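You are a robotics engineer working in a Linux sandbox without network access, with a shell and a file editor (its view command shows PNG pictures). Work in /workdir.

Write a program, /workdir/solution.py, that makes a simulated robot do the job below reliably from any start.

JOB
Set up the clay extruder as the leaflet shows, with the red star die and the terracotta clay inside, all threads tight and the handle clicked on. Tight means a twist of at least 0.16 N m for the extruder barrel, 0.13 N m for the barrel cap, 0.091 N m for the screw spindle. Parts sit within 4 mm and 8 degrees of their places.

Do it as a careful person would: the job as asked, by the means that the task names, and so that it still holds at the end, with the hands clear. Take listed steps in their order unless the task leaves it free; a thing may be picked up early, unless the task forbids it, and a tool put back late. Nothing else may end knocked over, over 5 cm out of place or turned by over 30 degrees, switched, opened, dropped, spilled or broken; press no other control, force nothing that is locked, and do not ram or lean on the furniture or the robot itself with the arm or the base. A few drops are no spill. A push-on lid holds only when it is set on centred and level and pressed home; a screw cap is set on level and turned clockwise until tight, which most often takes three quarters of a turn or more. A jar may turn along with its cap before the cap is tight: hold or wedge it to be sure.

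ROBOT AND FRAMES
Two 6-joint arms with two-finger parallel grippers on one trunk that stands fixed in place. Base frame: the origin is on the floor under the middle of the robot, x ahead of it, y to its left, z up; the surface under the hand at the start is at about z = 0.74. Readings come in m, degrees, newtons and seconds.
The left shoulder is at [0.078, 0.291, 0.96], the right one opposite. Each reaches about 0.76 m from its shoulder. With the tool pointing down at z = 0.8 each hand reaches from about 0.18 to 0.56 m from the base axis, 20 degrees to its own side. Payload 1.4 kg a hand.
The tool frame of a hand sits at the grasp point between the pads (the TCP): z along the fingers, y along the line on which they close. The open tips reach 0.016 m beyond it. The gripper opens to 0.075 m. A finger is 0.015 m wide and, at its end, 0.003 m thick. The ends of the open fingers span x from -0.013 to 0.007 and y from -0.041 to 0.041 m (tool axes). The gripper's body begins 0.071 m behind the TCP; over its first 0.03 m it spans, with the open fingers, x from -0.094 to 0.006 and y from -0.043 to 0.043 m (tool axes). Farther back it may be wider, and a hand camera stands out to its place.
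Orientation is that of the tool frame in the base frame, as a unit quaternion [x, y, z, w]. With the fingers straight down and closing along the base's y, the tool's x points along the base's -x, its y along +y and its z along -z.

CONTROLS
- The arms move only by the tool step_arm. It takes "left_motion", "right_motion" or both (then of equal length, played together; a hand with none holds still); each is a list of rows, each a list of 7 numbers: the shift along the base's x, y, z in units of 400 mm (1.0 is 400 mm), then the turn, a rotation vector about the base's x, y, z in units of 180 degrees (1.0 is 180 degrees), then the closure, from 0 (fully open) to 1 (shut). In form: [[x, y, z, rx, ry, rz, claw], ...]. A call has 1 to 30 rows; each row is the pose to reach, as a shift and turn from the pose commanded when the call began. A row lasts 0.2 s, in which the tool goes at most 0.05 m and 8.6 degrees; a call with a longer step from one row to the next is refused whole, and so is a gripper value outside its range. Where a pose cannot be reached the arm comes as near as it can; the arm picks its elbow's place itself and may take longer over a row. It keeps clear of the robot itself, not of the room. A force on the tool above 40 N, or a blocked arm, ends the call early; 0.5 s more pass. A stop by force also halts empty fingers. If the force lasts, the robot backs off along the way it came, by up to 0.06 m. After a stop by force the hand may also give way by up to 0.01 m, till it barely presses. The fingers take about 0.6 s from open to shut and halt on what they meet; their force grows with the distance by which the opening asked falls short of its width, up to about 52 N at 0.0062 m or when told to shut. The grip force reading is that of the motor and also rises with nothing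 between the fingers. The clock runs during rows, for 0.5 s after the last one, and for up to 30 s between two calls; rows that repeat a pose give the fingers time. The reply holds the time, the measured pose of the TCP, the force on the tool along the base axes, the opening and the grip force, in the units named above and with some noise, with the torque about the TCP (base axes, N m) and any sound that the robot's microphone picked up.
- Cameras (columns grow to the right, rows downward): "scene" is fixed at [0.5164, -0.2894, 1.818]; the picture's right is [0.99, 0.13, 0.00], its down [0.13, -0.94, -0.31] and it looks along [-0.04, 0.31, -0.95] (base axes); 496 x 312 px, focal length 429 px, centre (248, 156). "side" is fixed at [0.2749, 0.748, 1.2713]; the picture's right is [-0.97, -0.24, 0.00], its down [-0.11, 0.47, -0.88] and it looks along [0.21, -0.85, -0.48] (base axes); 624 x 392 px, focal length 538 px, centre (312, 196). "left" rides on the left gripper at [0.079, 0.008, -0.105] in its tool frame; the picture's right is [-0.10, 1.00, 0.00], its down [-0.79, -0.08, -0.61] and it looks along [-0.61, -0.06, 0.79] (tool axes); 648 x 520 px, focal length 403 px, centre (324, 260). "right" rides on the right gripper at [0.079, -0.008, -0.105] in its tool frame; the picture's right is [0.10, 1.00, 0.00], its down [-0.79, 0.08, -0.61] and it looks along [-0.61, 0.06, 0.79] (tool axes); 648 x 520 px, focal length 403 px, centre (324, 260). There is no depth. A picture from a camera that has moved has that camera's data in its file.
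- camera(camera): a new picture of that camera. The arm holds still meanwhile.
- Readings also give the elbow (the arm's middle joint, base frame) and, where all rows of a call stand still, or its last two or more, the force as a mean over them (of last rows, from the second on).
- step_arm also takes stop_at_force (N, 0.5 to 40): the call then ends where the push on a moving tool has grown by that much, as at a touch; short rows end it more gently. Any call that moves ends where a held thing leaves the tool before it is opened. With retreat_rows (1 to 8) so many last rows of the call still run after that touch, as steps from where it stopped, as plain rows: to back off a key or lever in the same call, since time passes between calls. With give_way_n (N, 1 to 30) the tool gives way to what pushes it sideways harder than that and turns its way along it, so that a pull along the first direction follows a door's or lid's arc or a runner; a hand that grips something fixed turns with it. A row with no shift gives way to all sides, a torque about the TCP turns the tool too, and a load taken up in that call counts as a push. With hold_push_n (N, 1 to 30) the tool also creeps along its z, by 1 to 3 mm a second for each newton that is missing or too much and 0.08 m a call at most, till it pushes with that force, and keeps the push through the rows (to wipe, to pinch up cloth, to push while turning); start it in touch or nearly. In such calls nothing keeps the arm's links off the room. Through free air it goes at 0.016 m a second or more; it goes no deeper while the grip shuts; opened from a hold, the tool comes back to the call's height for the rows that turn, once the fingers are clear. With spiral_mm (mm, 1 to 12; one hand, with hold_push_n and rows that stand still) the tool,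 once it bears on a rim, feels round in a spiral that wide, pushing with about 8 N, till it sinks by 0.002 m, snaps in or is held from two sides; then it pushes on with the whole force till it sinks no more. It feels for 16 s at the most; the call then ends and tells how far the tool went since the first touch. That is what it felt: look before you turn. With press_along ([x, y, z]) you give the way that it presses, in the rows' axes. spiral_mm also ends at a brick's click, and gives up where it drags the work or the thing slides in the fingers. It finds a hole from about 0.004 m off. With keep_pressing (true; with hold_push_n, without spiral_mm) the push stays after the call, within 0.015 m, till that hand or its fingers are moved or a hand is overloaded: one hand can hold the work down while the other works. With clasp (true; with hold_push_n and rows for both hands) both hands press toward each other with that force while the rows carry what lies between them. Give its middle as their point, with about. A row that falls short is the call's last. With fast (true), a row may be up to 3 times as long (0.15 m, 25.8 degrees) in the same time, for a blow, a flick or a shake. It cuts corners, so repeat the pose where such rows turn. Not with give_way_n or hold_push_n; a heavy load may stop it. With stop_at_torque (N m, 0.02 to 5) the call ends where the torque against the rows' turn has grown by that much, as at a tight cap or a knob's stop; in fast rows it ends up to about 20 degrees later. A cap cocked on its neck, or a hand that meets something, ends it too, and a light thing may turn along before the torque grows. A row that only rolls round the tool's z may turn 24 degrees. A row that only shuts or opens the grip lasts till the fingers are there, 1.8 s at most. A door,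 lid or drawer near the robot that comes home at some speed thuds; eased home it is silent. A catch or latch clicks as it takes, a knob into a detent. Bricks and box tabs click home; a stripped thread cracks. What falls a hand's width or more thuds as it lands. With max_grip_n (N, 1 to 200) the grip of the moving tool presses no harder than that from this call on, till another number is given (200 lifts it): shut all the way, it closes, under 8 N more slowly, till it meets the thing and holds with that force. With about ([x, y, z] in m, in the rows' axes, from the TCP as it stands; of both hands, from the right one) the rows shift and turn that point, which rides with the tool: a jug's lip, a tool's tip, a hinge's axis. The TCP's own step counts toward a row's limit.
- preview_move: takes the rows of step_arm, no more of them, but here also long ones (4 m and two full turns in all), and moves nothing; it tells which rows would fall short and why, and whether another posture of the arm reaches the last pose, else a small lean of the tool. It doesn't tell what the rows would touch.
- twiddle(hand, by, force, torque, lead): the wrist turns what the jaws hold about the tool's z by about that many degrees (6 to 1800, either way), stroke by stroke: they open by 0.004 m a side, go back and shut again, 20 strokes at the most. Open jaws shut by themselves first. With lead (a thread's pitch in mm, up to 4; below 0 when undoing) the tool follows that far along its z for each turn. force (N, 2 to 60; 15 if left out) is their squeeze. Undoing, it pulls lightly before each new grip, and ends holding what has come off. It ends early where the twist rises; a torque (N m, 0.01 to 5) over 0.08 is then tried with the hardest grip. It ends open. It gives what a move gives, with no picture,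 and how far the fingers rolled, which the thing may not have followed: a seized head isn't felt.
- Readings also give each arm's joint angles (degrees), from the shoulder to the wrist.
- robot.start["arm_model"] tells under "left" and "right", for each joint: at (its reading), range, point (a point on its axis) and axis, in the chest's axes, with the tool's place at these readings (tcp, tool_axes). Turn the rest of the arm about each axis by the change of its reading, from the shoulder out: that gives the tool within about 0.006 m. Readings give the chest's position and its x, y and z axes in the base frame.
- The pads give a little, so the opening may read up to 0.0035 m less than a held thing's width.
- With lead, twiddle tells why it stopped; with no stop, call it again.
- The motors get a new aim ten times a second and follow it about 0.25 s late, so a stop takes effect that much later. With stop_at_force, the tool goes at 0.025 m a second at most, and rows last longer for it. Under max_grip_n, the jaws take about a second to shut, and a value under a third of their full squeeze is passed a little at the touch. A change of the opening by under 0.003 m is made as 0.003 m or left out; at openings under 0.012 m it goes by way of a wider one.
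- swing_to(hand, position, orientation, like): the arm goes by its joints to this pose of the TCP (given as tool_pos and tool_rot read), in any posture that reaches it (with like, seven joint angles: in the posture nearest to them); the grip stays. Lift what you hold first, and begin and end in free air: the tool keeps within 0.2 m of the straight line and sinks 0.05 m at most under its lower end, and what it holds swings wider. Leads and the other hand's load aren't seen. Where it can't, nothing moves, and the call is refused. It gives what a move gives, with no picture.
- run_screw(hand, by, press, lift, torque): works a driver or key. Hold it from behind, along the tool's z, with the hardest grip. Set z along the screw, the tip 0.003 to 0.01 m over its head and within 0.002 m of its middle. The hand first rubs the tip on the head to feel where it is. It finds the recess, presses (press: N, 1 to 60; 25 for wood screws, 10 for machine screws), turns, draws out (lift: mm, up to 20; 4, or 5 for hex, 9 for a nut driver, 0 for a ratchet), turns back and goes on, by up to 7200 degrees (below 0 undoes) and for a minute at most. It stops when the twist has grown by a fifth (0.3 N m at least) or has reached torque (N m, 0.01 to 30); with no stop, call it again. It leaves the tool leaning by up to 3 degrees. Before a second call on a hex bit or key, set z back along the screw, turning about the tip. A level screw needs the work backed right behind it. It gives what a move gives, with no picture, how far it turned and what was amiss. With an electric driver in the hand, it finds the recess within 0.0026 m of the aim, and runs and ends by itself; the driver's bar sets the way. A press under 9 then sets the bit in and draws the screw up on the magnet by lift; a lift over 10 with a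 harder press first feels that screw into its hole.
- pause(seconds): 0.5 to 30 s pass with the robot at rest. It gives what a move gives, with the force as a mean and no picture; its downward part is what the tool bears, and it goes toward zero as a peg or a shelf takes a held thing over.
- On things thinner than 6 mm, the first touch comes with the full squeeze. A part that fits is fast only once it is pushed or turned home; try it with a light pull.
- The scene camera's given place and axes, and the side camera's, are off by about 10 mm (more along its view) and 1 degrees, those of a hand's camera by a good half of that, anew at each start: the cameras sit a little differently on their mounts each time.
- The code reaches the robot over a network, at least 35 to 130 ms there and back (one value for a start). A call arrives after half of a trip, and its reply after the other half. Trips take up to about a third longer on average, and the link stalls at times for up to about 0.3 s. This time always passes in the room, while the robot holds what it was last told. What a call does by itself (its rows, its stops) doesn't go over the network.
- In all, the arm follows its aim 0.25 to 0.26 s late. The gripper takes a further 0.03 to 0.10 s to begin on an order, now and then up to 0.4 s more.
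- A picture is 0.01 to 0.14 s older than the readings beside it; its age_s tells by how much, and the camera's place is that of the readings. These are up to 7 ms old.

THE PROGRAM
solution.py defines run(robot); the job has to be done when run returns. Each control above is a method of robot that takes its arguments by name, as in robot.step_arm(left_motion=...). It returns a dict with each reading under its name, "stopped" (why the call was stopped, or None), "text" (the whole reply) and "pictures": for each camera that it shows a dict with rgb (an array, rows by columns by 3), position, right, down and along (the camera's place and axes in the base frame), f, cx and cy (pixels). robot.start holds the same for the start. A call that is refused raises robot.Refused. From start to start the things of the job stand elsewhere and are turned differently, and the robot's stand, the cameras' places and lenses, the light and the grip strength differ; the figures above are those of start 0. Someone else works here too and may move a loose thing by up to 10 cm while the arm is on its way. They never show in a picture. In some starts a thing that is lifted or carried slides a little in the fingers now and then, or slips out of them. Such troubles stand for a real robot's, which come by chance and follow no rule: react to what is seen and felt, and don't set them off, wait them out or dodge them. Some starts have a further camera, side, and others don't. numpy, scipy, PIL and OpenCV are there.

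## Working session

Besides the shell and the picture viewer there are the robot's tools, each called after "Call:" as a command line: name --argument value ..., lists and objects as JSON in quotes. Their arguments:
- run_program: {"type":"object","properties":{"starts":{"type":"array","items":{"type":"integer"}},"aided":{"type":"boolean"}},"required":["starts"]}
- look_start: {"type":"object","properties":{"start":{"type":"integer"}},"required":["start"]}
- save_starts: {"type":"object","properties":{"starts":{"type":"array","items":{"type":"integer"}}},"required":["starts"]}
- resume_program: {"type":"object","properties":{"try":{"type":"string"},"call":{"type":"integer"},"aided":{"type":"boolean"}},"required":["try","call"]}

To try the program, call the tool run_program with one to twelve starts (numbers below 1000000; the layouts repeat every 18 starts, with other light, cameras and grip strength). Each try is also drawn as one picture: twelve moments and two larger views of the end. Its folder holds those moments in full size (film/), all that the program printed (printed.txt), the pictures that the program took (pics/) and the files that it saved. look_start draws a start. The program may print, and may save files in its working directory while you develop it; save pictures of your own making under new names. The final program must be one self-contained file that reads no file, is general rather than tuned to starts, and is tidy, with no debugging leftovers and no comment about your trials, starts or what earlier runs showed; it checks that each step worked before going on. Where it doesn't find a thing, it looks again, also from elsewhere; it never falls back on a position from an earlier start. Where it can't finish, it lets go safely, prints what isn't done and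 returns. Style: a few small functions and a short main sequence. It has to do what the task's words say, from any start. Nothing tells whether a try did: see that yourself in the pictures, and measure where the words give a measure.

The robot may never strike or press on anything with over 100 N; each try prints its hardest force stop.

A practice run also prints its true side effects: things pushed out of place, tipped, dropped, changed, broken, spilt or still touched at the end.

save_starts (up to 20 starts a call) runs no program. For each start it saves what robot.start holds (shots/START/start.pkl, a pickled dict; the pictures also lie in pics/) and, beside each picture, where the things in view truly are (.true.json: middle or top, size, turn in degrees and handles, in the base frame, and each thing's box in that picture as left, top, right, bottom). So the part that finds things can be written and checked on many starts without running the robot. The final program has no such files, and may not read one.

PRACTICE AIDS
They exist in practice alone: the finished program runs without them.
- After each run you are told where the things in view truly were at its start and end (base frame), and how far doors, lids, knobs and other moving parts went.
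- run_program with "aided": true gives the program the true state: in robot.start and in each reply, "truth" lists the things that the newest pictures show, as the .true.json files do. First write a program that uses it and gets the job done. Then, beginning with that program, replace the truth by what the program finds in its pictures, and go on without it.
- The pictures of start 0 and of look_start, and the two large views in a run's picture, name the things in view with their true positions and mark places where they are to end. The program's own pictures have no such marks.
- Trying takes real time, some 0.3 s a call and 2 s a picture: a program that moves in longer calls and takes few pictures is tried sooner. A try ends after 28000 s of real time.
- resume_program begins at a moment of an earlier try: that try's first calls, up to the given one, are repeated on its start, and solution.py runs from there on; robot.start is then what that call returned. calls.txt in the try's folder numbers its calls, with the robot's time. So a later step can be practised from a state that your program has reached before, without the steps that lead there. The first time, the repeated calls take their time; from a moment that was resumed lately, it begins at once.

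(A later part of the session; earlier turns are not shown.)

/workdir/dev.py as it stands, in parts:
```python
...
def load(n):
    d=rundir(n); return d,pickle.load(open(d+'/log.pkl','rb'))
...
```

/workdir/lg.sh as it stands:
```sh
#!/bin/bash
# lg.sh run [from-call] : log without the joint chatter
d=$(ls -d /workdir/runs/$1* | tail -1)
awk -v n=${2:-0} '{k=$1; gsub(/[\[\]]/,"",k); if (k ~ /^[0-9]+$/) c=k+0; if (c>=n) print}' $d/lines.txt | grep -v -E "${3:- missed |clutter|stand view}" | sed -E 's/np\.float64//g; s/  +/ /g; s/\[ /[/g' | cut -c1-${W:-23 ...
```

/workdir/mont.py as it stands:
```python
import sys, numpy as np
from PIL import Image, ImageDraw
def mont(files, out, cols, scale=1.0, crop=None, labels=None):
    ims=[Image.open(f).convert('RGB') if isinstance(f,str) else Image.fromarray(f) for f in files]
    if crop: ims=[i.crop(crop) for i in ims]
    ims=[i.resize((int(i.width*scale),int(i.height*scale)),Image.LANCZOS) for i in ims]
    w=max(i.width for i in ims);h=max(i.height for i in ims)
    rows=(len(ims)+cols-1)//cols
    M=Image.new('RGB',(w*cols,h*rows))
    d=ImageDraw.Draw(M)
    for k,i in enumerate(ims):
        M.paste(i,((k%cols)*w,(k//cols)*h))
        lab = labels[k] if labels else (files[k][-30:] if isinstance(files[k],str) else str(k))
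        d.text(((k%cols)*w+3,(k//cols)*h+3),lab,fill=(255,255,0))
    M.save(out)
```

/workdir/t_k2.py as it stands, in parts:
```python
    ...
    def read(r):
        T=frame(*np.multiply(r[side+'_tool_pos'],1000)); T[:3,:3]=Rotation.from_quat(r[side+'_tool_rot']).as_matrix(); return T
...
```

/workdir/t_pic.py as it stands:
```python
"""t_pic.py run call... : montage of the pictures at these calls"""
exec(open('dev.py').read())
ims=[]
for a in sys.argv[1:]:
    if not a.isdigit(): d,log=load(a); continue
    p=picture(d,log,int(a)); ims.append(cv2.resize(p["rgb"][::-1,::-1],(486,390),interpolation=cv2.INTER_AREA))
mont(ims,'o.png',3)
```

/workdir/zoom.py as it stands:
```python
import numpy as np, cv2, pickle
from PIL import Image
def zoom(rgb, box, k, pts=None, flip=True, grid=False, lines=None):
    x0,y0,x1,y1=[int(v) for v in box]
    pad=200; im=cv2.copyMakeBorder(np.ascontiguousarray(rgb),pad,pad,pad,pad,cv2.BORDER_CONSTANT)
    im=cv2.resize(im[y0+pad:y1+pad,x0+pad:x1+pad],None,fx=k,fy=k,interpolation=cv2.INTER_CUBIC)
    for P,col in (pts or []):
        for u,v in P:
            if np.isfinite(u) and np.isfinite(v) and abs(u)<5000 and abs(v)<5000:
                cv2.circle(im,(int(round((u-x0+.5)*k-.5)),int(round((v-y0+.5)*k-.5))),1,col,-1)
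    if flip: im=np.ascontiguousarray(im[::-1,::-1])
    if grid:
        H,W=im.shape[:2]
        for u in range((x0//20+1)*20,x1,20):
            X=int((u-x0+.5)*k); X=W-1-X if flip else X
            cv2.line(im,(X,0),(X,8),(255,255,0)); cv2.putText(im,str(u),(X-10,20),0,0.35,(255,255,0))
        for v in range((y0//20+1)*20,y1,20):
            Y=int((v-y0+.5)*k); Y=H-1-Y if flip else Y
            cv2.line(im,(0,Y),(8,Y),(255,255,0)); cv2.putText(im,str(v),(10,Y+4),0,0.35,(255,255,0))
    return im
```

Call:
run_program --starts '[143,144,147,148,149,150,151,152,153,154,155,156]' --aided true

```text
start 143: the program ran to its end; ended at 1345 s after 700 calls; force stops 0; side effects: none; picture: runs/032_start143/film.png
truly, at the start (base frame, m): star die middle [0.393, 0.163, 0.746], turned -112.0 degrees; terracotta clay roll middle [0.325, 0.252, 0.765], turned 35.0 degrees; brass piston middle [0.39, -0.022, 0.751], turned -6.0 degrees; extruder barrel middle [0.623, 0.299, 0.759], turned 3.0 degrees; barrel cap middle [0.34, 0.108, 0.751], turned 170.0 degrees; screw spindle middle [0.662, 0.097, 0.753], turned -25.0 degrees; tee handle middle [0.441, -0.144, 0.752], turned 157.0 degrees; square die middle [0.475, 0.28, 0.746], turned -70.0 degrees; strap die middle [0.475, 0.34, 0.746], turned -70.0 degrees; stamper channel middle [0.48, -0.491, 0.762], turned -86.0 degrees; extruder stand middle [0.512, 0.1, 0.773], turned -90.0 degrees; letter e block middle [0.555, -0.46, 0.754], turned -90.0 degrees; letter a block middle [0.555, -0.52, 0.754], turned 86.0 degrees; spindle block middle [0.55, -0.025, 0.755], turned -90.0 degrees; stamper cradle middle [0.495, -0.7, 0.755], turned -90.0 degrees
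truly, at the end (base frame, m): star die middle [0.511, 0.1, 0.808], turned -115.0 degrees; terracotta clay roll middle [0.511, 0.099, 0.84], turned 53.0 degrees; brass piston middle [0.51, 0.1, 0.876], turned 9.0 degrees; extruder barrel middle [0.51, 0.1, 0.844], turned -95.0 degrees; barrel cap middle [0.51, 0.1, 0.893], turned -149.0 degrees; screw spindle middle [0.51, 0.1, 0.928], turned 176.0 degrees; tee handle middle [0.51, 0.1, 0.968], turned 157.0 degrees; stamper channel middle [0.48, -0.491, 0.762], turned -86.0 degrees; strap die middle [0.475, 0.34, 0.746], turned -70.0 degrees; square die middle [0.475, 0.28, 0.746], turned -70.0 degrees; letter e block middle [0.555, -0.46, 0.754], turned -90.0 degrees; letter a block middle [0.555, -0.52, 0.754], turned 86.0 degrees; stamper cradle middle [0.495, -0.7, 0.755], turned -90.0 degrees; extruder stand middle [0.513, 0.1, 0.773], turned -90.0 degrees
Setback: stopped in row 6 (left hand): the held thing left the tool; the commanded pose is now the measured one
Setback: stopped in row 6 (left hand): the held thing left the tool; the commanded pose is now the measured one
Setback: the cap is not where it was
The extruder is set up.

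start 144: the program ran to its end; ended at 1218 s after 623 calls; force stops 0; side effects: none; picture: runs/032_start144/film.png
truly, at the start (base frame, m): star die middle [0.417, 0.231, 0.746], turned 12.0 degrees; terracotta clay roll middle [0.62, 0.171, 0.765], turned -174.0 degrees; brass piston middle [0.517, -0.14, 0.751], turned -46.0 degrees; extruder barrel middle [0.594, 0.253, 0.759], turned -176.0 degrees; barrel cap middle [0.617, -0.208, 0.751], turned -57.0 degrees; screw spindle middle [0.43, -0.179, 0.753], turned -119.0 degrees; tee handle middle [0.375, 0.129, 0.752], turned 101.0 degrees; square die middle [0.475, 0.23, 0.746], turned -70.0 degrees; strap die middle [0.475, 0.29, 0.746], turned -70.0 degrees; spindle block middle [0.55, -0.075, 0.755], turned -90.0 degrees; extruder stand middle [0.512, 0.05, 0.773], turned -90.0 degrees; stamper channel middle [0.48, -0.541, 0.762], turned -86.0 degrees; letter e block middle [0.555, -0.51, 0.754], turned -90.0 degrees
truly, at the end (base frame, m): star die middle [0.51, 0.05, 0.808], turned -9.0 degrees; terracotta clay roll middle [0.511, 0.049, 0.84], turned 173.0 degrees; brass piston middle [0.511, 0.05, 0.876], turned -52.0 degrees; extruder barrel middle [0.511, 0.05, 0.845], turned 178.0 degrees; barrel cap middle [0.511, 0.05, 0.893], turned 15.0 degrees; screw spindle middle [0.511, 0.05, 0.928], turned -139.0 degrees; tee handle middle [0.511, 0.05, 0.968], turned 151.0 degrees; strap die middle [0.475, 0.29, 0.746], turned -70.0 degrees; stamper channel middle [0.48, -0.541, 0.762], turned -86.0 degrees; square die middle [0.475, 0.23, 0.746], turned -70.0 degrees; letter e block middle [0.555, -0.51, 0.754], turned -90.0 degrees; letter a block middle [0.555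, -0.57, 0.754], turned 86.0 degrees
Setback: the barrel is not where it was
The extruder is set up.

start 147: the program ran to its end; ended at 1199 s after 606 calls; force stops 0; side effects: none; picture: runs/032_start147/film.png
truly, at the start (base frame, m): star die middle [0.448, 0.016, 0.746], turned -137.0 degrees; terracotta clay roll middle [0.639, 0.371, 0.765], turned 42.0 degrees; brass piston middle [0.668, -0.069, 0.751], turned -170.0 degrees; extruder barrel middle [0.366, 0.218, 0.759], turned 157.0 degrees; barrel cap middle [0.593, -0.054, 0.751], turned 162.0 degrees; screw spindle middle [0.544, 0.302, 0.753], turned 62.0 degrees; tee handle middle [0.395, -0.067, 0.752], turned -132.0 degrees; strap die middle [0.475, 0.39, 0.746], turned -70.0 degrees; square die middle [0.475, 0.33, 0.746], turned -70.0 degrees; spindle block middle [0.55, 0.025, 0.755], turned -90.0 degrees; stamper channel middle [0.48, -0.441, 0.762], turned -86.0 degrees
truly, at the end (base frame, m): star die middle [0.511, 0.15, 0.808], turned -117.0 degrees; terracotta clay roll middle [0.511, 0.151, 0.84], turned 13.0 degrees; brass piston middle [0.511, 0.15, 0.876], turned -109.0 degrees; extruder barrel middle [0.51, 0.15, 0.844], turned -142.0 degrees; barrel cap middle [0.51, 0.15, 0.893], turned -152.0 degrees; screw spindle middle [0.51, 0.15, 0.928], turned -165.0 degrees; tee handle middle [0.51, 0.15, 0.968], turned -19.0 degrees; stamper channel middle [0.48, -0.441, 0.762], turned -86.0 degrees; strap die middle [0.475, 0.39, 0.746], turned -70.0 degrees; square die middle [0.475, 0.33, 0.746], turned -70.0 degrees; letter e block middle [0.555, -0.41, 0.754], turned -90.0 degrees; letter a block middle [0.555, -0.47, 0.754], turned 86.0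 degrees; stamper cradle middle [0.495, -0.65, 0.755], turned -90.0 degrees; extruder stand middle [0.513, 0.15, 0.773], turned -90.0 degrees
Setback: the left arm fell short
The extruder is set up.

start 148: the program ran to its end; ended at 1144 s after 598 calls; force stops 0; side effects: none; picture: runs/032_start148/film.png
truly, at the start (base frame, m): star die middle [0.4, 0.062, 0.746], turned -131.0 degrees; terracotta clay roll middle [0.634, 0.176, 0.765], turned 84.0 degrees; brass piston middle [0.469, 0.174, 0.751], turned 15.0 degrees; extruder barrel middle [0.555, 0.219, 0.759], turned 63.0 degrees; barrel cap middle [0.373, -0.211, 0.751], turned 73.0 degrees; screw spindle middle [0.609, -0.045, 0.753], turned -29.0 degrees; tee handle middle [0.497, -0.151, 0.752], turned -179.0 degrees; spindle block middle [0.55, -0.075, 0.755], turned -90.0 degrees; strap die middle [0.475, 0.29, 0.746], turned -70.0 degrees; extruder stand middle [0.512, 0.05, 0.773], turned -90.0 degrees; square die middle [0.475, 0.23, 0.746], turned -70.0 degrees; stamper channel middle [0.48, -0.541, 0.762], turned -86.0 degrees; letter e block middle [0.555, -0.51, 0.754], turned -90.0 degrees
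truly, at the end (base frame, m): star die middle [0.51, 0.05, 0.808], turned -121.0 degrees; terracotta clay roll middle [0.511, 0.049, 0.84], turned 63.0 degrees; brass piston middle [0.51, 0.049, 0.876], turned 9.0 degrees; extruder barrel middle [0.511, 0.049, 0.844], turned 111.0 degrees; barrel cap middle [0.511, 0.049, 0.893], turned 142.0 degrees; screw spindle middle [0.511, 0.049, 0.928], turned 141.0 degrees; tee handle middle [0.511, 0.049, 0.968], turned -29.0 degrees; strap die middle [0.475, 0.29, 0.746], turned -70.0 degrees; stamper channel middle [0.48, -0.541, 0.762], turned -86.0 degrees; square die middle [0.475, 0.23, 0.746], turned -70.0 degrees; letter e block middle [0.555, -0.51, 0.754], turned -90.0 degrees; letter a block middle [0.555, -0.57, 0.754], turned 86.0 degrees
The extruder is set up.

start 149: the program ran to its end; ended at 1071 s after 548 calls; force stops 0; side effects: none; picture: runs/032_start149/film.png
truly, at the start (base frame, m): star die middle [0.582, 0.206, 0.746], turned -100.0 degrees; terracotta clay roll middle [0.345, 0.219, 0.765], turned -43.0 degrees; brass piston middle [0.4, 0.113, 0.751], turned -89.0 degrees; extruder barrel middle [0.414, 0.429, 0.759], turned 157.0 degrees; barrel cap middle [0.373, -0.005, 0.751], turned 1.0 degrees; screw spindle middle [0.337, 0.098, 0.753], turned 85.0 degrees; tee handle middle [0.635, -0.003, 0.752], turned -29.0 degrees; extruder stand middle [0.462, 0.3, 0.773], turned -90.0 degrees; spindle block middle [0.5, 0.175, 0.755], turned -90.0 degrees; stamper channel middle [0.43, -0.291, 0.762], turned -86.0 degrees; letter e block middle [0.505, -0.26, 0.754], turned -90.0 degrees; square die middle [0.425, 0.48, 0.746], turned -70.0 degrees; letter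 a block middle [0.505, -0.32, 0.754], turned 86.0 degrees; strap die middle [0.425, 0.54, 0.746], turned -70.0 degrees
truly, at the end (base frame, m): star die middle [0.462, 0.3, 0.808], turned -91.0 degrees; terracotta clay roll middle [0.46, 0.301, 0.84], turned -21.0 degrees; brass piston middle [0.46, 0.3, 0.876], turned -59.0 degrees; extruder barrel middle [0.461, 0.3, 0.844], turned -132.0 degrees; barrel cap middle [0.461, 0.3, 0.893], turned 79.0 degrees; screw spindle middle [0.461, 0.3, 0.928], turned -138.0 degrees; tee handle middle [0.461, 0.3, 0.968], turned -1.0 degrees; stamper channel middle [0.43, -0.291, 0.762], turned -86.0 degrees; square die middle [0.425, 0.48, 0.746], turned -70.0 degrees; stamper cradle middle [0.445, -0.5, 0.755], turned -90.0 degrees; extruder stand middle [0.463, 0.3, 0.773], turned -90.0 degrees; strap die middle [0.425, 0.54, 0.746], turned -70.0 degrees; letter a block middle [0.505, -0.32, 0.754], turned 86.0 degrees; letter e block middle [0.505, -0.26, 0.754], turned -90.0 degrees; spindle block middle [0.5, 0.175, 0.755], turned -90.0 degrees
The extruder is set up.

start 150: the program ran to its end; ended at 1337 s after 695 calls; force stops 0; side effects: none; picture: runs/032_start150/film.png
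truly, at the start (base frame, m): star die middle [0.412, 0.103, 0.746], turned 171.0 degrees; terracotta clay roll middle [0.619, -0.051, 0.765], turned 127.0 degrees; brass piston middle [0.664, 0.012, 0.751], turned 144.0 degrees; extruder barrel middle [0.476, 0.205, 0.759], turned -35.0 degrees; barrel cap middle [0.345, 0.164, 0.751], turned 82.0 degrees; screw spindle middle [0.569, 0.246, 0.753], turned 72.0 degrees; tee handle middle [0.44, -0.108, 0.752], turned -50.0 degrees; spindle block middle [0.55, -0.025, 0.755], turned -90.0 degrees; extruder stand middle [0.512, 0.1, 0.773], turned -90.0 degrees; strap die middle [0.475, 0.34, 0.746], turned -70.0 degrees; square die middle [0.475, 0.28, 0.746], turned -70.0 degrees
truly, at the end (base frame, m): star die middle [0.51, 0.099, 0.808], turned -178.0 degrees; terracotta clay roll middle [0.509, 0.1, 0.84], turned 128.0 degrees; brass piston middle [0.51, 0.099, 0.876], turned 173.0 degrees; extruder barrel middle [0.51, 0.099, 0.844], turned -7.0 degrees; barrel cap middle [0.51, 0.099, 0.893], turned 116.0 degrees; screw spindle middle [0.51, 0.099, 0.928], turned -40.0 degrees; tee handle middle [0.51, 0.099, 0.968], turned -25.0 degrees; stamper channel middle [0.48, -0.491, 0.762], turned -86.0 degrees; strap die middle [0.475, 0.34, 0.746], turned -70.0 degrees; square die middle [0.475, 0.28, 0.746], turned -70.0 degrees; letter e block middle [0.555, -0.46, 0.754], turned -90.0 degrees; letter a block middle [0.555, -0.52, 0.754], turned 86.0 degrees; stamper cradle middle [0.495, -0.7, 0.755], turned -90.0 degrees; extruder stand middle [0.513, 0.099, 0.773], turned -91.0 degrees
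Setback: stopped in row 5 (left hand): the held thing left the tool; the commanded pose is now the measured one
Setback: the handle is not where it was
The extruder is set up.

start 151: the program ran to its end; ended at 1153 s after 601 calls; force stops 0; side effects: none; picture: runs/032_start151/film.png
truly, at the start (base frame, m): star die middle [0.506, 0.229, 0.746], turned 148.0 degrees; terracotta clay roll middle [0.693, 0.074, 0.765], turned 82.0 degrees; brass piston middle [0.418, -0.065, 0.751], turned -179.0 degrees; extruder barrel middle [0.307, 0.204, 0.759], turned 22.0 degrees; barrel cap middle [0.491, -0.119, 0.751], turned 16.0 degrees; screw spindle middle [0.681, 0.159, 0.753], turned -31.0 degrees; tee handle middle [0.658, -0.081, 0.752], turned 18.0 degrees; extruder stand middle [0.512, 0.1, 0.773], turned -90.0 degrees; spindle block middle [0.55, -0.025, 0.755], turned -90.0 degrees; square die middle [0.475, 0.28, 0.746], turned -70.0 degrees; strap die middle [0.475, 0.34, 0.746], turned -70.0 degrees; stamper channel middle [0.48, -0.491, 0.762], turned -86.0 degrees
truly, at the end (base frame, m): star die middle [0.51, 0.1, 0.808], turned 130.0 degrees; terracotta clay roll middle [0.511, 0.099, 0.84], turned 98.0 degrees; brass piston middle [0.51, 0.1, 0.876], turned -155.0 degrees; extruder barrel middle [0.511, 0.1, 0.844], turned -170.0 degrees; barrel cap middle [0.511, 0.1, 0.893], turned 65.0 degrees; screw spindle middle [0.511, 0.1, 0.928], turned 141.0 degrees; tee handle middle [0.511, 0.1, 0.968], turned 156.0 degrees; stamper channel middle [0.48, -0.491, 0.762], turned -86.0 degrees; strap die middle [0.475, 0.34, 0.746], turned -70.0 degrees; square die middle [0.475, 0.28, 0.746], turned -70.0 degrees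; letter e block middle [0.555, -0.46, 0.754], turned -90.0 degrees; letter a block middle [0.555, -0.52, 0.754], turned 86.0 degrees; stamper cradle middle [0.495, -0.7, 0.755], turned -90.0 degrees
Setback: the clay is not in its place
The extruder is set up.

start 152: the program ran to its end; ended at 1286 s after 664 calls; force stops 0; side effects: none; picture: runs/032_start152/film.png
truly, at the start (base frame, m): star die middle [0.629, 0.277, 0.746], turned -128.0 degrees; terracotta clay roll middle [0.346, 0.474, 0.765], turned 73.0 degrees; brass piston middle [0.476, 0.454, 0.751], turned -164.0 degrees; extruder barrel middle [0.286, 0.316, 0.759], turned -114.0 degrees; barrel cap middle [0.448, 0.073, 0.751], turned 119.0 degrees; screw spindle middle [0.588, 0.167, 0.753], turned -178.0 degrees; tee handle middle [0.615, 0.101, 0.752], turned 150.0 degrees; extruder stand middle [0.462, 0.3, 0.773], turned -90.0 degrees; spindle block middle [0.5, 0.175, 0.755], turned -90.0 degrees; square die middle [0.425, 0.48, 0.746], turned -70.0 degrees; strap die middle [0.425, 0.54, 0.746], turned -70.0 degrees; stamper channel middle [0.43, -0.291, 0.762], turned -86.0 degrees; letter e block middle [0.505, -0.26, 0.754], turned -90.0 degrees; letter a block middle [0.505, -0.32, 0.754], turned 86.0 degrees
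truly, at the end (base frame, m): star die middle [0.461, 0.3, 0.808], turned -126.0 degrees; terracotta clay roll middle [0.462, 0.301, 0.84], turned 45.0 degrees; brass piston middle [0.46, 0.3, 0.876], turned 90.0 degrees; extruder barrel middle [0.461, 0.3, 0.844], turned -164.0 degrees; barrel cap middle [0.461, 0.3, 0.893], turned -175.0 degrees; screw spindle middle [0.461, 0.3, 0.928], turned -100.0 degrees; tee handle middle [0.461, 0.3, 0.968], turned -179.0 degrees; stamper channel middle [0.43, -0.291, 0.762], turned -86.0 degrees; square die middle [0.425, 0.48, 0.746], turned -70.0 degrees; stamper cradle middle [0.445, -0.5, 0.755], turned -90.0 degrees; extruder stand middle [0.463, 0.3, 0.773], turned -90.0 degrees; strap die middle [0.425, 0.54, 0.746], turned -70.0 degrees; letter a block middle [0.505, -0.32, 0.754], turned 86.0 degrees; letter e block middle [0.505, -0.26, 0.754], turned -90.0 degrees; spindle block middle [0.5, 0.175, 0.755], turned -90.0 degrees
Setback: stopped in row 11 (left hand): the held thing left the tool; the commanded pose is now the measured one
The extruder is set up.

start 153: the program ran to its end; ended at 1295 s after 686 calls; force stops 0; side effects: none; picture: runs/032_start153/film.png
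truly, at the start (base frame, m): star die middle [0.456, -0.044, 0.746], turned -68.0 degrees; terracotta clay roll middle [0.459, 0.288, 0.765], turned 24.0 degrees; brass piston middle [0.54, -0.111, 0.751], turned -128.0 degrees; extruder barrel middle [0.633, 0.314, 0.759], turned -30.0 degrees; barrel cap middle [0.438, 0.068, 0.751], turned -115.0 degrees; screw spindle middle [0.687, 0.167, 0.753], turned 103.0 degrees; tee handle middle [0.387, -0.087, 0.752], turned 127.0 degrees; strap die middle [0.525, 0.34, 0.746], turned -70.0 degrees; square die middle [0.525, 0.28, 0.746], turned -70.0 degrees; spindle block middle [0.6, -0.025, 0.755], turned -90.0 degrees; extruder stand middle [0.562, 0.1, 0.773], turned -90.0 degrees
truly, at the end (base frame, m): star die middle [0.559, 0.1, 0.808], turned -48.0 degrees; terracotta clay roll middle [0.56, 0.099, 0.84], turned 15.0 degrees; brass piston middle [0.56, 0.099, 0.876], turned -99.0 degrees; extruder barrel middle [0.56, 0.099, 0.844], turned -161.0 degrees; barrel cap middle [0.56, 0.099, 0.893], turned -71.0 degrees; screw spindle middle [0.56, 0.099, 0.928], turned -122.0 degrees; tee handle middle [0.56, 0.099, 0.968], turned 158.0 degrees; stamper channel middle [0.53, -0.491, 0.762], turned -86.0 degrees; strap die middle [0.525, 0.34, 0.746], turned -70.0 degrees; square die middle [0.525, 0.28, 0.746], turned -70.0 degrees; letter e block middle [0.605, -0.46, 0.754], turned -90.0 degrees; letter a block middle [0.605, -0.52, 0.754], turned 86.0 degrees
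Setback: stopped in row 12 (left hand): the held thing left the tool; the commanded pose is now the measured one
Setback: stopped in row 6 (left hand): the held thing left the tool; the commanded pose is now the measured one
The extruder is set up.

start 154: the program ran to its end; ended at 1211 s after 620 calls; force stops 0; side effects: none; picture: runs/032_start154/film.png
truly, at the start (base frame, m): star die middle [0.484, 0.04, 0.746], turned -62.0 degrees; terracotta clay roll middle [0.658, 0.133, 0.765], turned -138.0 degrees; brass piston middle [0.288, 0.004, 0.751], turned 136.0 degrees; extruder barrel middle [0.6, 0.449, 0.759], turned 24.0 degrees; barrel cap middle [0.654, -0.004, 0.751], turned -69.0 degrees; screw spindle middle [0.333, 0.104, 0.753], turned 77.0 degrees; tee handle middle [0.403, -0.116, 0.752], turned 160.0 degrees; strap die middle [0.475, 0.39, 0.746], turned -70.0 degrees; square die middle [0.475, 0.33, 0.746], turned -70.0 degrees; spindle block middle [0.55, 0.025, 0.755], turned -90.0 degrees; extruder stand middle [0.512, 0.15, 0.773], turned -90.0 degrees; stamper channel middle [0.48, -0.441, 0.762], turned -86.0 degrees; letter e block middle [0.555, -0.41, 0.754], turned -90.0 degrees
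truly, at the end (base frame, m): star die middle [0.509, 0.149, 0.808], turned -57.0 degrees; terracotta clay roll middle [0.511, 0.149, 0.84], turned -122.0 degrees; brass piston middle [0.511, 0.15, 0.876], turned 169.0 degrees; extruder barrel middle [0.51, 0.15, 0.844], turned 153.0 degrees; barrel cap middle [0.51, 0.15, 0.893], turned -19.0 degrees; screw spindle middle [0.51, 0.15, 0.928], turned -176.0 degrees; tee handle middle [0.51, 0.15, 0.968], turned 162.0 degrees; stamper channel middle [0.48, -0.441, 0.762], turned -86.0 degrees; strap die middle [0.475, 0.39, 0.746], turned -70.0 degrees; square die middle [0.475, 0.33, 0.746], turned -70.0 degrees; letter e block middle [0.555, -0.41, 0.754], turned -90.0 degrees; letter a block middle [0.555, -0.47, 0.754], turned 86.0 degrees; stamper cradle middle [0.495, -0.65, 0.755], turned -90.0 degrees; extruder stand middle [0.513, 0.15, 0.773], turned -90.0 degrees
Setback: stopped in row 6 (left hand): the held thing left the tool; the commanded pose is now the measured one
The extruder is set up.

start 155: the program ran to its end; ended at 918 s after 494 calls; force stops 0; side effects: none; picture: runs/032_start155/film.png
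truly, at the start (base frame, m): star die middle [0.355, 0.317, 0.746], turned -32.0 degrees; terracotta clay roll middle [0.559, 0.391, 0.765], turned 45.0 degrees; brass piston middle [0.383, -0.007, 0.751], turned 109.0 degrees; extruder barrel middle [0.595, 0.278, 0.759], turned -57.0 degrees; barrel cap middle [0.478, 0.04, 0.751], turned 20.0 degrees; screw spindle middle [0.375, 0.184, 0.753], turned 3.0 degrees; tee handle middle [0.494, -0.176, 0.752], turned -37.0 degrees; stamper channel middle [0.48, -0.441, 0.762], turned -86.0 degrees; letter e block middle [0.555, -0.41, 0.754], turned -90.0 degrees; letter a block middle [0.555, -0.47, 0.754], turned 86.0 degrees; strap die middle [0.475, 0.39, 0.746], turned -70.0 degrees; stamper cradle middle [0.495, -0.65, 0.755], turned -90.0 degrees; square die middle [0.475, 0.33, 0.746], turned -70.0 degrees
truly, at the end (base frame, m): star die middle [0.51, 0.15, 0.808], turned -71.0 degrees; terracotta clay roll middle [0.509, 0.151, 0.84], turned 14.0 degrees; brass piston middle [0.461, 0.068, 0.751], turned 144.0 degrees; extruder barrel middle [0.51, 0.15, 0.844], turned -119.0 degrees; barrel cap middle [0.478, 0.04, 0.751], turned 20.0 degrees; screw spindle middle [0.375, 0.184, 0.753], turned 3.0 degrees; tee handle middle [0.494, -0.176, 0.752], turned -37.0 degrees; stamper channel middle [0.48, -0.441, 0.762], turned -86.0 degrees; strap die middle [0.475, 0.39, 0.746], turned -70.0 degrees; square die middle [0.475, 0.33, 0.746], turned -70.0 degrees; letter e block middle [0.555, -0.41, 0.754], turned -90.0 degrees; letter a block middle [0.555, -0.47, 0.754], turned 86.0 degrees; stamper cradle middle [0.495, -0.65, 0.755], turned -90.0 degrees; extruder stand middle [0.512, 0.15, 0.773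], turned -90.0 degrees
Setback: stopped in row 6 (left hand): the held thing left the tool; the commanded pose is now the measured one
Setback: there is no way to take the piston
Setback: there is no way to take the piston
Setback: there is no way to take the piston
Setback: there is no way to take the piston
Setback: there is no way to take the piston
Setback: there is no way to take the piston
Setback: there is no way to take the piston
Not built in: piston, cap, spindle, handle

start 156: the program ran to its end; ended at 1179 s after 583 calls; force stops 0; side effects: none; picture: runs/032_start156/film.png
truly, at the start (base frame, m): star die middle [0.568, 0.277, 0.746], turned -87.0 degrees; terracotta clay roll middle [0.341, 0.234, 0.765], turned -147.0 degrees; brass piston middle [0.417, 0.134, 0.751], turned -76.0 degrees; extruder barrel middle [0.616, 0.379, 0.759], turned 115.0 degrees; barrel cap middle [0.425, 0.025, 0.751], turned -99.0 degrees; screw spindle middle [0.639, 0.141, 0.753], turned 87.0 degrees; tee handle middle [0.603, -0.076, 0.752], turned -60.0 degrees; stamper channel middle [0.48, -0.441, 0.762], turned -86.0 degrees; strap die middle [0.475, 0.39, 0.746], turned -70.0 degrees; letter e block middle [0.555, -0.41, 0.754], turned -90.0 degrees; letter a block middle [0.555, -0.47, 0.754], turned 86.0 degrees; square die middle [0.475, 0.33, 0.746], turned -70.0 degrees; stamper cradle middle [0.495, -0.65, 0.755], turned -90.0 degrees
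truly, at the end (base frame, m): star die middle [0.511, 0.15, 0.808], turned -103.0 degrees; terracotta clay roll middle [0.51, 0.15, 0.84], turned -148.0 degrees; brass piston middle [0.51, 0.15, 0.876], turned -74.0 degrees; extruder barrel middle [0.511, 0.15, 0.845], turned -147.0 degrees; barrel cap middle [0.511, 0.15, 0.893], turned -49.0 degrees; screw spindle middle [0.511, 0.15, 0.928], turned 118.0 degrees; tee handle middle [0.511, 0.15, 0.968], turned -18.0 degrees; stamper channel middle [0.48, -0.441, 0.762], turned -86.0 degrees; strap die middle [0.475, 0.39, 0.746], turned -70.0 degrees; square die middle [0.475, 0.33, 0.746], turned -70.0 degrees; letter e block middle [0.555, -0.41, 0.754], turned -90.0 degrees; letter a block middle [0.555, -0.47, 0.754], turned 86.0 degrees; stamper cradle middle [0.495, -0.65, 0.755], turned -90.0 degrees; extruder stand middle [0.513, 0.15, 0.773], turned -90.0 degrees
The extruder is set up.
```

```bash
cd /workdir && for d in runs/032_*; do echo "== $d"; grep -E "PICK|SETBACK|EXAMINED|  gap " $d/lines.txt | sed -E 's/np\.float64//g; s/Hold\(x=([-0-9]+), z=([0-9.]+), width=[0-9.]+, twist=[0-9]+, roll=([0-9]+)\)/h\1,\2,\3/; s/ t [0-9.]+$//; s/; the commanded.*//; s/stopped in row/row/; s/\(left hand\): the held thing left the tool/SLIP/; s/PICK //' | tr '\n' '|' | sed -E 's/\|\[[0-9]+\]   gap/ g/g' | cut -c1-900; echo; done
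```

```text
== runs/032_start143
[64] die left 0.99 25 h0,9.5,0 43 g 25.1|[93] barrel left 1.0 130 h0,56,0 47 g 29.1|[101] SETBACK row 6 SLIP|[138] EXAMINED True [ 0.98  0.17 -0.09]|[138] barrel left 0.99 130 h0,56,0 47 g 28.6|[162] EXAMINED True [ 0.49 -0.87 -0.09]|[162] barrel left 0.87 75 h0,56,0 47 g 28.7|[168] SETBACK row 6 SLIP|[205] EXAMINED True [ 0.44 -0.89 -0.09]|[205] barrel left 0.89 60 h0,56,0 47 g 28.9|[308] clay left 0.97 25 h0,39,0 37 g 19.6|[338] piston left 0.99 25 h0,17.5,0 38 g 20.9|[365] cap left 0.99 25 h0,12,0 56|[368] SETBACK the cap is not where it was|[397] cap left 0.98 30 h0,12,0 56 g 38.0|[511] spindle left 0.69 -60 h0,59,0 43 g 25.4|[530] spindle left 0.91 50 h0,59,0 43|[533] spindle left 0.46 50 h0,59,0 43 g 25.5|[655] handle left 0.97 35 h0,17,0 39 g 22.2|

== runs/032_start144
[64] die left 0.99 25 h0,9.5,0 43 g 25.0|[93] barrel left 1.0 -60 h0,56,0 47|[96] SETBACK the barrel is not where it was|[125] barrel left 1.0 -60 h0,56,0 47 g 29.3|[143] barrel left 0.93 55 h0,56,0 47 g 29.3|[246] clay left 0.98 35 h0,39,0 37 g 19.5|[275] piston left 0.96 50 h0,17.5,0 38 g 20.8|[303] cap right 1.0 30 h0,12,0 56 g 37.5|[321] cap left 0.99 25 h0,12,0 56 g 37.7|[435] spindle right 0.98 90 h0,59,0 43 g 26.0|[451] spindle left 0.86 75 h0,59,0 43 g 25.5|[579] handle left 0.96 35 h0,17,0 39 g 22.0|

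== runs/032_start147
[64] die left 0.99 25 h0,9.5,0 43 g 24.8|[89] barrel left 1.0 -90 h0,56,0 47 g 29.2|[106] barrel left 0.93 55 h0,56,0 47 g 29.2|[209] clay left 0.98 30 h0,39,0 37 g 20.0|[237] piston right 1.0 50 h0,17.5,0 38 g 21.1|[253] piston left 0.99 25 h0,17.5,0 38 g 21.1|[281] cap left 0.93 45 h0,12,0 56 g 37.7|[399] spindle left 0.5 90 h0,59,0 43 g 25.9|[427] SETBACK the left arm fell short|[559] handle left 0.95 25 h0,17,0 39 g 22.2|

== runs/032_start148
[64] die left 0.99 25 h0,9.5,0 43 g 25.2|[90] barrel left 0.96 120 h0,56,0 47 g 29.1|[110] barrel left 0.93 55 h0,56,0 47|[112] barrel left 0.93 55 h0,56,0 47 g 28.6|[218] clay left 0.98 35 h0,39,0 37|[221] clay left 0.98 35 h0,39,0 37 g 19.6|[252] piston left 0.99 25 h0,17.5,0 38 g 21.0|[283] cap left 0.98 35 h0,12,0 56 g 37.5|[398] spindle right 0.08 -45 h0,15,0 32 g 6.7|[415] spindle left 0.87 75 h0,59,0 43 g 25.5|[539] handle right 0.34 0 h0,17,0 48 g 22.1|[554] handle left 0.96 35 h0,17,0 39 g 22.1|

== runs/032_start149
[60] die left 0.93 40 h0,9.5,0 43 g 25.1|[85] barrel left 0.36 -50 h0,78,0 56 g 28.6|[101] barrel left 0.92 55 h0,56,0 47 g 28.7|[204] clay left 0.98 25 h0,39,0 37 g 20.0|[229] piston left 0.99 25 h0,17.5,0 38 g 20.9|[256] cap left 0.99 25 h0,12,0 56 g 37.5|[373] spindle left 0.94 60 h0,59,0 43 g 25.9|[503] handle left 0.85 50 h0,17,0 39 g 22.1|

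== runs/032_start150
[64] die left 0.99 25 h0,9.5,0 43 g 25.0|[92] barrel left 0.99 105 h0,56,0 47|[95] barrel left 0.44 120 h0,56,0 47 g 29.0|[105] SETBACK row 5 SLIP|[142] EXAMINED True [ 0.47 -0.88 -0.09]|[142] barrel left 0.08 120 h0,78,0 68 g 28.5|[166] EXAMINED True [ 0.01 -1.   -0.09]|[166] barrel left 0.88 75 h0,56,0 47 g 28.8|[267] clay left 0.97 50 h0,39,0 37 g 19.8|[298] piston right 0.04 55 h0,17.5,0 38 g 20.8|[319] piston left 0.99 25 h0,17.5,0 38 g 20.8|[349] cap left 0.99 25 h0,12,0 56 g 37.0|[471] spindle left 0.5 -90 h0,15,0 25|[474] spindle left 0.5 -75 h0,15,0 25 g 6.5|[490] spindle left 0.93 50 h0,59,0 43 g 25.7|[613] handle left 0.99 25 h0,17,0 39|[616] SETBACK the handle is not where it was|[648] handle left 0.98 25 h0,17,0 39 g 22.2|

== runs/032_start151
[64] die left 0.99 25 h0,9.5,0 43 g 24.8|[92] barrel left 0.95 60 h0,56,0 47 g 29.4|[198] clay left 0.66 55 h0,39,0 37 g 20.1|[224] SETBACK the clay is not in its place|[258] piston left 0.99 25 h0,17.5,0 38 g 20.8|[284] cap left 0.98 40 h0,12,0 56 g 37.9|[400] spindle left 0.99 -45 h0,59,0 43 g 25.8|[416] spindle left 0.92 50 h0,59,0 43 g 25.3|[536] handle right 1.0 40 h0,17,0 39 g 22.1|[557] handle left 0.96 30 h0,17,0 39 g 22.1|

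== runs/032_start152
[60] die left 0.99 25 h0,9.5,0 43 g 25.0|[92] barrel left 0.97 -90 h0,56,0 47 g 29.3|[107] barrel left 0.92 55 h0,56,0 47 g 28.8|[215] clay left 0.99 25 h0,39,0 37 g 19.4|[243] piston left 0.99 25 h0,17.5,0 38 g 20.9|[256] SETBACK row 11 SLIP|[293] EXAMINED True [ 0.25 -0.97  0.  ]|[293] piston left 0.95 -75 h0,17.5,0 38 g 21.1|[317] EXAMINED True [ 0.04 -1.   -0.  ]|[317] piston left 0.94 50 h0,17.5,0 38 g 21.1|[345] cap left 0.99 25 h0,12,0 56 g 37.9|[470] spindle left 0.99 120 h0,59,0 43 g 25.7|[489] spindle left 0.93 50 h0,59,0 43 g 25.7|[617] handle left 0.98 30 h0,17,0 39 g 22.1|

== runs/032_start153
[64] die left 0.99 25 h0,9.5,0 43 g 24.9|[95] barrel left 0.98 130 h0,56,0 47 g 29.5|[112] barrel left 0.94 60 h0,56,0 47 g 29.3|[220] clay left 0.98 30 h0,39,0 37 g 19.7|[251] piston left 0.98 40 h0,17.5,0 38 g 21.1|[284] cap left 0.98 30 h0,12,0 56 g 38.0|[406] spindle left 0.34 135 h0,15,0 40 g 6.7|[424] spindle left 0.94 60 h0,59,0 43 g 25.5|[433] SETBACK row 12 SLIP|[470] EXAMINED True [ 0.08 -0.98  0.17]|[470] spindle left 0.94 40 h0,59,0 43 g 25.6|[478] SETBACK row 6 SLIP|[515] EXAMINED True [ 0.1  -0.98  0.17]|[515] spindle left 0.94 40 h0,59,0 43 g 25.5|[637] handle left 0.98 35 h0,17,0 39 g 22.3|

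== runs/032_start154
[64] die left 0.98 30 h0,9.5,0 43 g 24.2|[91] barrel left 1.0 130 h0,56,0 47 g 28.9|[106] barrel left 0.93 60 h0,56,0 47 g 28.9|[211] clay left 0.96 50 h0,39,0 37 g 19.5|[241] piston left 0.98 25 h0,17.5,0 38 g 21.1|[248] SETBACK row 6 SLIP|[285] EXAMINED True [0. 0. 1.]|[285] piston left 0.99 25 h0,17.5,0 38 g 21.1|[313] cap right 0.63 45 h0,12,0 56 g 37.4|[334] cap left 0.99 25 h0,12,0 56 g 37.8|[451] spindle left 0.94 55 h0,59,0 43 g 25.4|[574] handle left 0.97 25 h0,17,0 39 g 22.2|

== runs/032_start155
[64] die left 0.98 25 h0,9.5,0 43 g 25.2|[90] barrel left 0.66 130 h0,56,0 56 g 28.6|[109] barrel left 0.95 55 h0,56,0 47 g 28.8|[217] clay left 0.99 25 h0,39,0 37 g 19.5|[247] piston left 0.99 25 h0,17.5,0 38 g 20.8|[258] SETBACK row 6 SLIP|[295] EXAMINED True [ 0.6  0.8 -0. ]|[295] SETBACK there is no way to take the piston|[328] EXAMINED True [ 0.6  0.8 -0. ]|[328] SETBACK there is no way to take the piston|[361] EXAMINED True [ 0.59  0.81 -0.  ]|[361] SETBACK there is no way to take the piston|[394] EXAMINED True [0.59 0.81 0.  ]|[394] SETBACK there is no way to take the piston|[427] EXAMINED True [0.61 0.79 0.  ]|[427] SETBACK there is no way to take the piston|[460] EXAMINED True [0.57 0.82 0.  ]|[460] SETBACK there is no way to take the piston|[493] EXAMINED True [ 0.6  0.8 -0. ]|[493] SETBACK there is no way to take the piston|

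== runs/032_start156
[64] die left 0.99 25 h0,9.5,0 43 g 25.0|[90] barrel left 0.7 -55 h0,56,0 56 g 28.6|[106] barrel left 0.86 75 h0,56,0 47 g 28.6|[210] clay left 0.98 25 h0,39,0 37 g 19.6|[241] piston left 0.99 25 h0,17.5,0 38 g 20.9|[269] cap left 0.99 25 h0,12,0 56 g 37.6|[387] spindle left 0.31 135 h0,15,0 40|[390] spindle left 0.26 135 h0,15,0 40|[392] spindle left 0.36 135 h0,33,0 32 g 6.7|[412] spindle left 0.88 75 h0,59,0 43 g 25.6|[534] handle left 0.34 50 h0,17,0 58 g 22.1|
```

```bash
cd /workdir && W=200 ./lg.sh 032_start147 408 'confirm|settle |clutter|find ' | awk '{k=$1; gsub(/[\[\]]/,"",k); if (k+0<=432) print}' | grep -v "missed \[.*run \[0. 0. 0. 0. 0. 0.\]" | tail -32; echo ....; W=200 ./lg.sh 032_start151 207 ' missed |confirm|settle |clutter' | awk '{k=$1; gsub(/[\[\]]/,"",k); if (k+0<=258) print}'
```

```text
[410] travel left 3 -3.0 [15, 21]
[412] left missed [0.08 -0.4 -0.24 -1.17 0.19 -0.19] run [9. 9. 9. -9. 9. 9.]
[412] post 30 [415. -26. 1085.]
[412] travel right 1 -5.0 [37, 37]
[413] right missed [-0.12 -0.11 0.47 -0.05 0.07 -0.18] run [9. 9. -9. 5.3 -9. -9. ]
[415] fit spindle [0.89] [-0.6 0.1 0.7 0.4 0. 0. ]
[415] fit tower [3.74] [-1.6 0.8 -0.4]
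[415] both [0.86 1. 1. 0.91] part [-0.5 1.1 179.2 1. -1.2] tower [505.8 156.6 740.1]
[415] TRUTH spindle [-0.5 0. 178.5] -165.0 1 stand [513. 150.] -90.0
[416] left missed [-0.11 -0.23 -0.18 -0.41 -0.19 0.09] run [0. 1.8 0.9 -3.7 0.1 0.7]
[418] fit tower [3.77] [-0.7 -0.5 -0.2]
[418] both [0.93 1. 0.93 0.92] part [-1.2 0.8 167.9 0.4 -0.1] tower [505.2 156.1 739.8]
[418] TRUTH spindle [-1.5 1. 167.5] -164.0 1 stand [513. 150.] -90.0
[419] left missed [-0.08 0.13 0.02 -0.05 -0. -0.1 ] run [0. 0.3 0. -1.4 0. 0. ]
[419] settled [0.5 -1.3 171. -0.6 0.6 17. ]
[420] left missed [0.05 0.09 -0.11 0.41 0.07 -0.26] run [0. 1.7 0. 0. 0. 0. ]
[420] sunk [-0.3 -0.7 159.4 0.4 0.1 17. ] [-2.8, 1.1, 4.8]
[421] left missed [-0.05 -0.39 -0.13 0.79 -0.04 0.12] run [-0. 0.2 0.2 -1.1 -0. -0.5]
[421] landed [0. -0.2 159.2 -0.2 0. 17. ] [0.5, 0.0, 4.8]
[423] fit tower [3.63] [-0.2 -0.1 -1.5]
[423] both [0.83 1. 0.9 0.93] part [0. -0.1 160.7 -0.1 0.2] tower [505. 156. 738.3]
[423] TRUTH spindle [-0.5 0. 160.5] -165.0 0 stand [513. 150.] -90.0
[424] left missed [0.28 -0.49 -0.27 1.27 -0.37 -0.55] run [-9. 7.5 -9. 4. -9. 0.2]
[424] first [1.1 2.3 159.5 -0.1 0.3 -52.3] [-6.4, 0.3, 2.9] [-0.09, -0.26, 0.11]
[426] left missed [-0.11 0.12 0.31 0.84 0. -0.64] run [-5. -7.3 3.9 4.6 -5. 0.2]
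[426] travel left 2 -3.0 [22, -9]
[427] left missed [1.74 1.98 -1.94 2.59 5.16 2.69] run [9. 9. -9. 9. 9. 9.]
[427] left STOPPED ['left hand out of reach, approached as far as the arm can: row 25 (row 25: the arm would meet the other arm; short by 0.004 m and 4.0 degrees)']
[427] SETBACK the left arm fell short
[429] right missed [-0.1 0.38 -0.26 0.2 -0.15 0.05] run [-0.5 0.7 -4.7 4.1 -0.2 -0.4]
[429] travel right 1 -2.6 [21, 37]
[430] right missed [-0.38 0.07 -0.32 0.25 0. -0.36] run [-9. -9. 9. -9. 9. 9.]
....
[207] fit clay [0.89] [0.3 0.6 -0.2 0. -1.8 0. ]
[207] TRUTH clay [696. 71. 816.] 82.0 3 model [703.9 54.9 818.9]
[207] CHECKPOINT clay_held 207 t 392.1
[207] travel left 2 -0.7 [19, 17]
[208] post 55 [432. -57. 1036.]
[208] travel right 1 -5.0 [37, 37]
[211] fit tower [3.5, 3.49] [0.5 1.5 1.2]
[211] both [0.91 1. 0.78 0.84] part [-3.9 -2.3 171.8 -0.2 -0.8] tower [518.8 88.2 742.2]
[211] TRUTH clay [-4.5 -3. 172.2] 93.0 2 stand [513. 100.] -90.0
[214] fit tower [3.66] [-0.6 -1. 0.1]
[214] both [0.94 1. 0.92 0.83] part [0.2 -0. 159.3 0. 0. ] tower [518.2 87.3 742.3]
[214] TRUTH clay [0.5 0. 159.2] 93.0 2 stand [513. 100.] -90.0
[214] settled [0.2 -0. 159.3 0. 0. -25.2]
[215] sunk [-1.2 0.9 147.8 1.3 -0.6 -25.2] [-1.0, 0.5, 2.2]
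[216] landed [-3.7 0.6 123.2 1.1 -0.5 -24.8] [1.4, 0.5, 4.3]
[218] fit tower [2.57, 2.55, 2.7, 2.66, 2.64] [-0.3 -1.5 -0.2]
[218] both [1. 0.07 0.88 0.78] part [-3.6 2. 123.1 1.3 -0.9] tower [517.9 85.7 742.1]
[218] TRUTH clay [-1.5 0. 124.2] 96.0 2 stand [513. 100.] -90.0
[220] travel left 1 -3.0 [30, 33]
[221] post 55 [432. -58. 1037.]
[221] travel right 1 -5.0 [37, 37]
[224] fit tower [2.34, 2.5, 2.51, 2.37, 1.87] [-0.7 1.2 0.6]
[224] both [0.64 0.12 1. 0.78] part [-0.3 -0.4 130.3 -0.4 -1. ] tower [517.2 86.9 742.7]
[224] TRUTH clay [-0.5 -1. 75.2] 98.0 0 stand [513. 100.] -90.0
[224] SETBACK the clay is not in its place
[224] travel right 1 -5.0 [37, 37]
[227] travel left 1 -5.0 [37, 37]
[254] stand [(np.float32(0.84), array([520., 86.]), 0), (np.float32(0.73), array([517., 85.]), 0), (np.float32(0.43), array([812., 165.]), 0), (np.float32(0.08), array([825., 230.]), 0)]
[254] find handle [(0.74, 661, -99, 1.0), (0.74, 657, -95, 1.0), (0.73, 660, -96, 1.0), (0.23, 438, -56, 1.0), (0.17, 403, -101, 1.0)]
[254] find cap [(0.78, 493, -130, 1.0), (0.78, 495, -133, 1.0), (0.78, 494, -131, 1.0), (0.17, 701, -117, 1.0), (0.16, 720, -121, 1.0)]
[254] find spindle [(0.54, 691, 142, -0.0), (0.53, 693, 145, -0.0), (0.52, 683, 148, 0.0), (0.26, 481, -134, -0.0), (0.25, 482, -142, -0.0)]
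[254] find clay []
[254] find piston [(0.8, 421, -74, 1.0), (0.8, 422, -75, 1.0), (0.79, 420, -73, 1.0)]
[254] CHECKPOINT survey254 254 t 462.0
[254] travel left 2 -3.0 [37, 32]
[255] post 55 [431. -57. 1038.]
[255] travel right 1 -5.0 [37, 37]
[258] fit tower [2.15, 2.19, 2.43, 1.81, 2.11] [1. 1.6 -0.3]
[258] both [0.53 0.15 1. 0.78] part [-0.6 -0.7 127.2 -0.4 -0.8] tower [518.2 88.5 742.4]
[258] TRUTH clay [-0.5 -1. 75.2] 98.0 0 stand [513. 100.] -90.0
[258] CHECKPOINT clay 258 t 478.6
[258] PICK piston left 0.99 25 Hold(x=0, z=17.5, width=21.4, twist=0, roll=0) 38 t 474.6
[258] travel right 1 -5.0 [37, 37]
```

```bash
cd /workdir && python3 - <<'E'
exec(open('/workdir/dev.py').read())
d,log=load('032_start155'); print([(i,log[i][1]['camera'][0]) for i in range(286,297) if log[i][0]=='camera'])
d,log=load('032_start151'); print([(i,log[i][1]['camera'][0]) for i in range(215,258) if log[i][0]=='camera'])
E
```

```text
[(286, 'r'), (288, 'r'), (291, 'l'), (293, 'l'), (295, 'l')]
[(217, 'l'), (218, 'r'), (223, 'l'), (224, 'r'), (230, 'l'), (232, 'l'), (234, 'l'), (236, 'l'), (238, 'l'), (240, 'l'), (242, 'l'), (244, 'l'), (247, 'r'), (249, 'r'), (251, 'r'), (253, 'r'), (257, 'l')]
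```

```bash
cd /workdir && python3 t_pic.py 032_start155 291 293 295 032_start151 223 224 257
```

```text
(no output)
```

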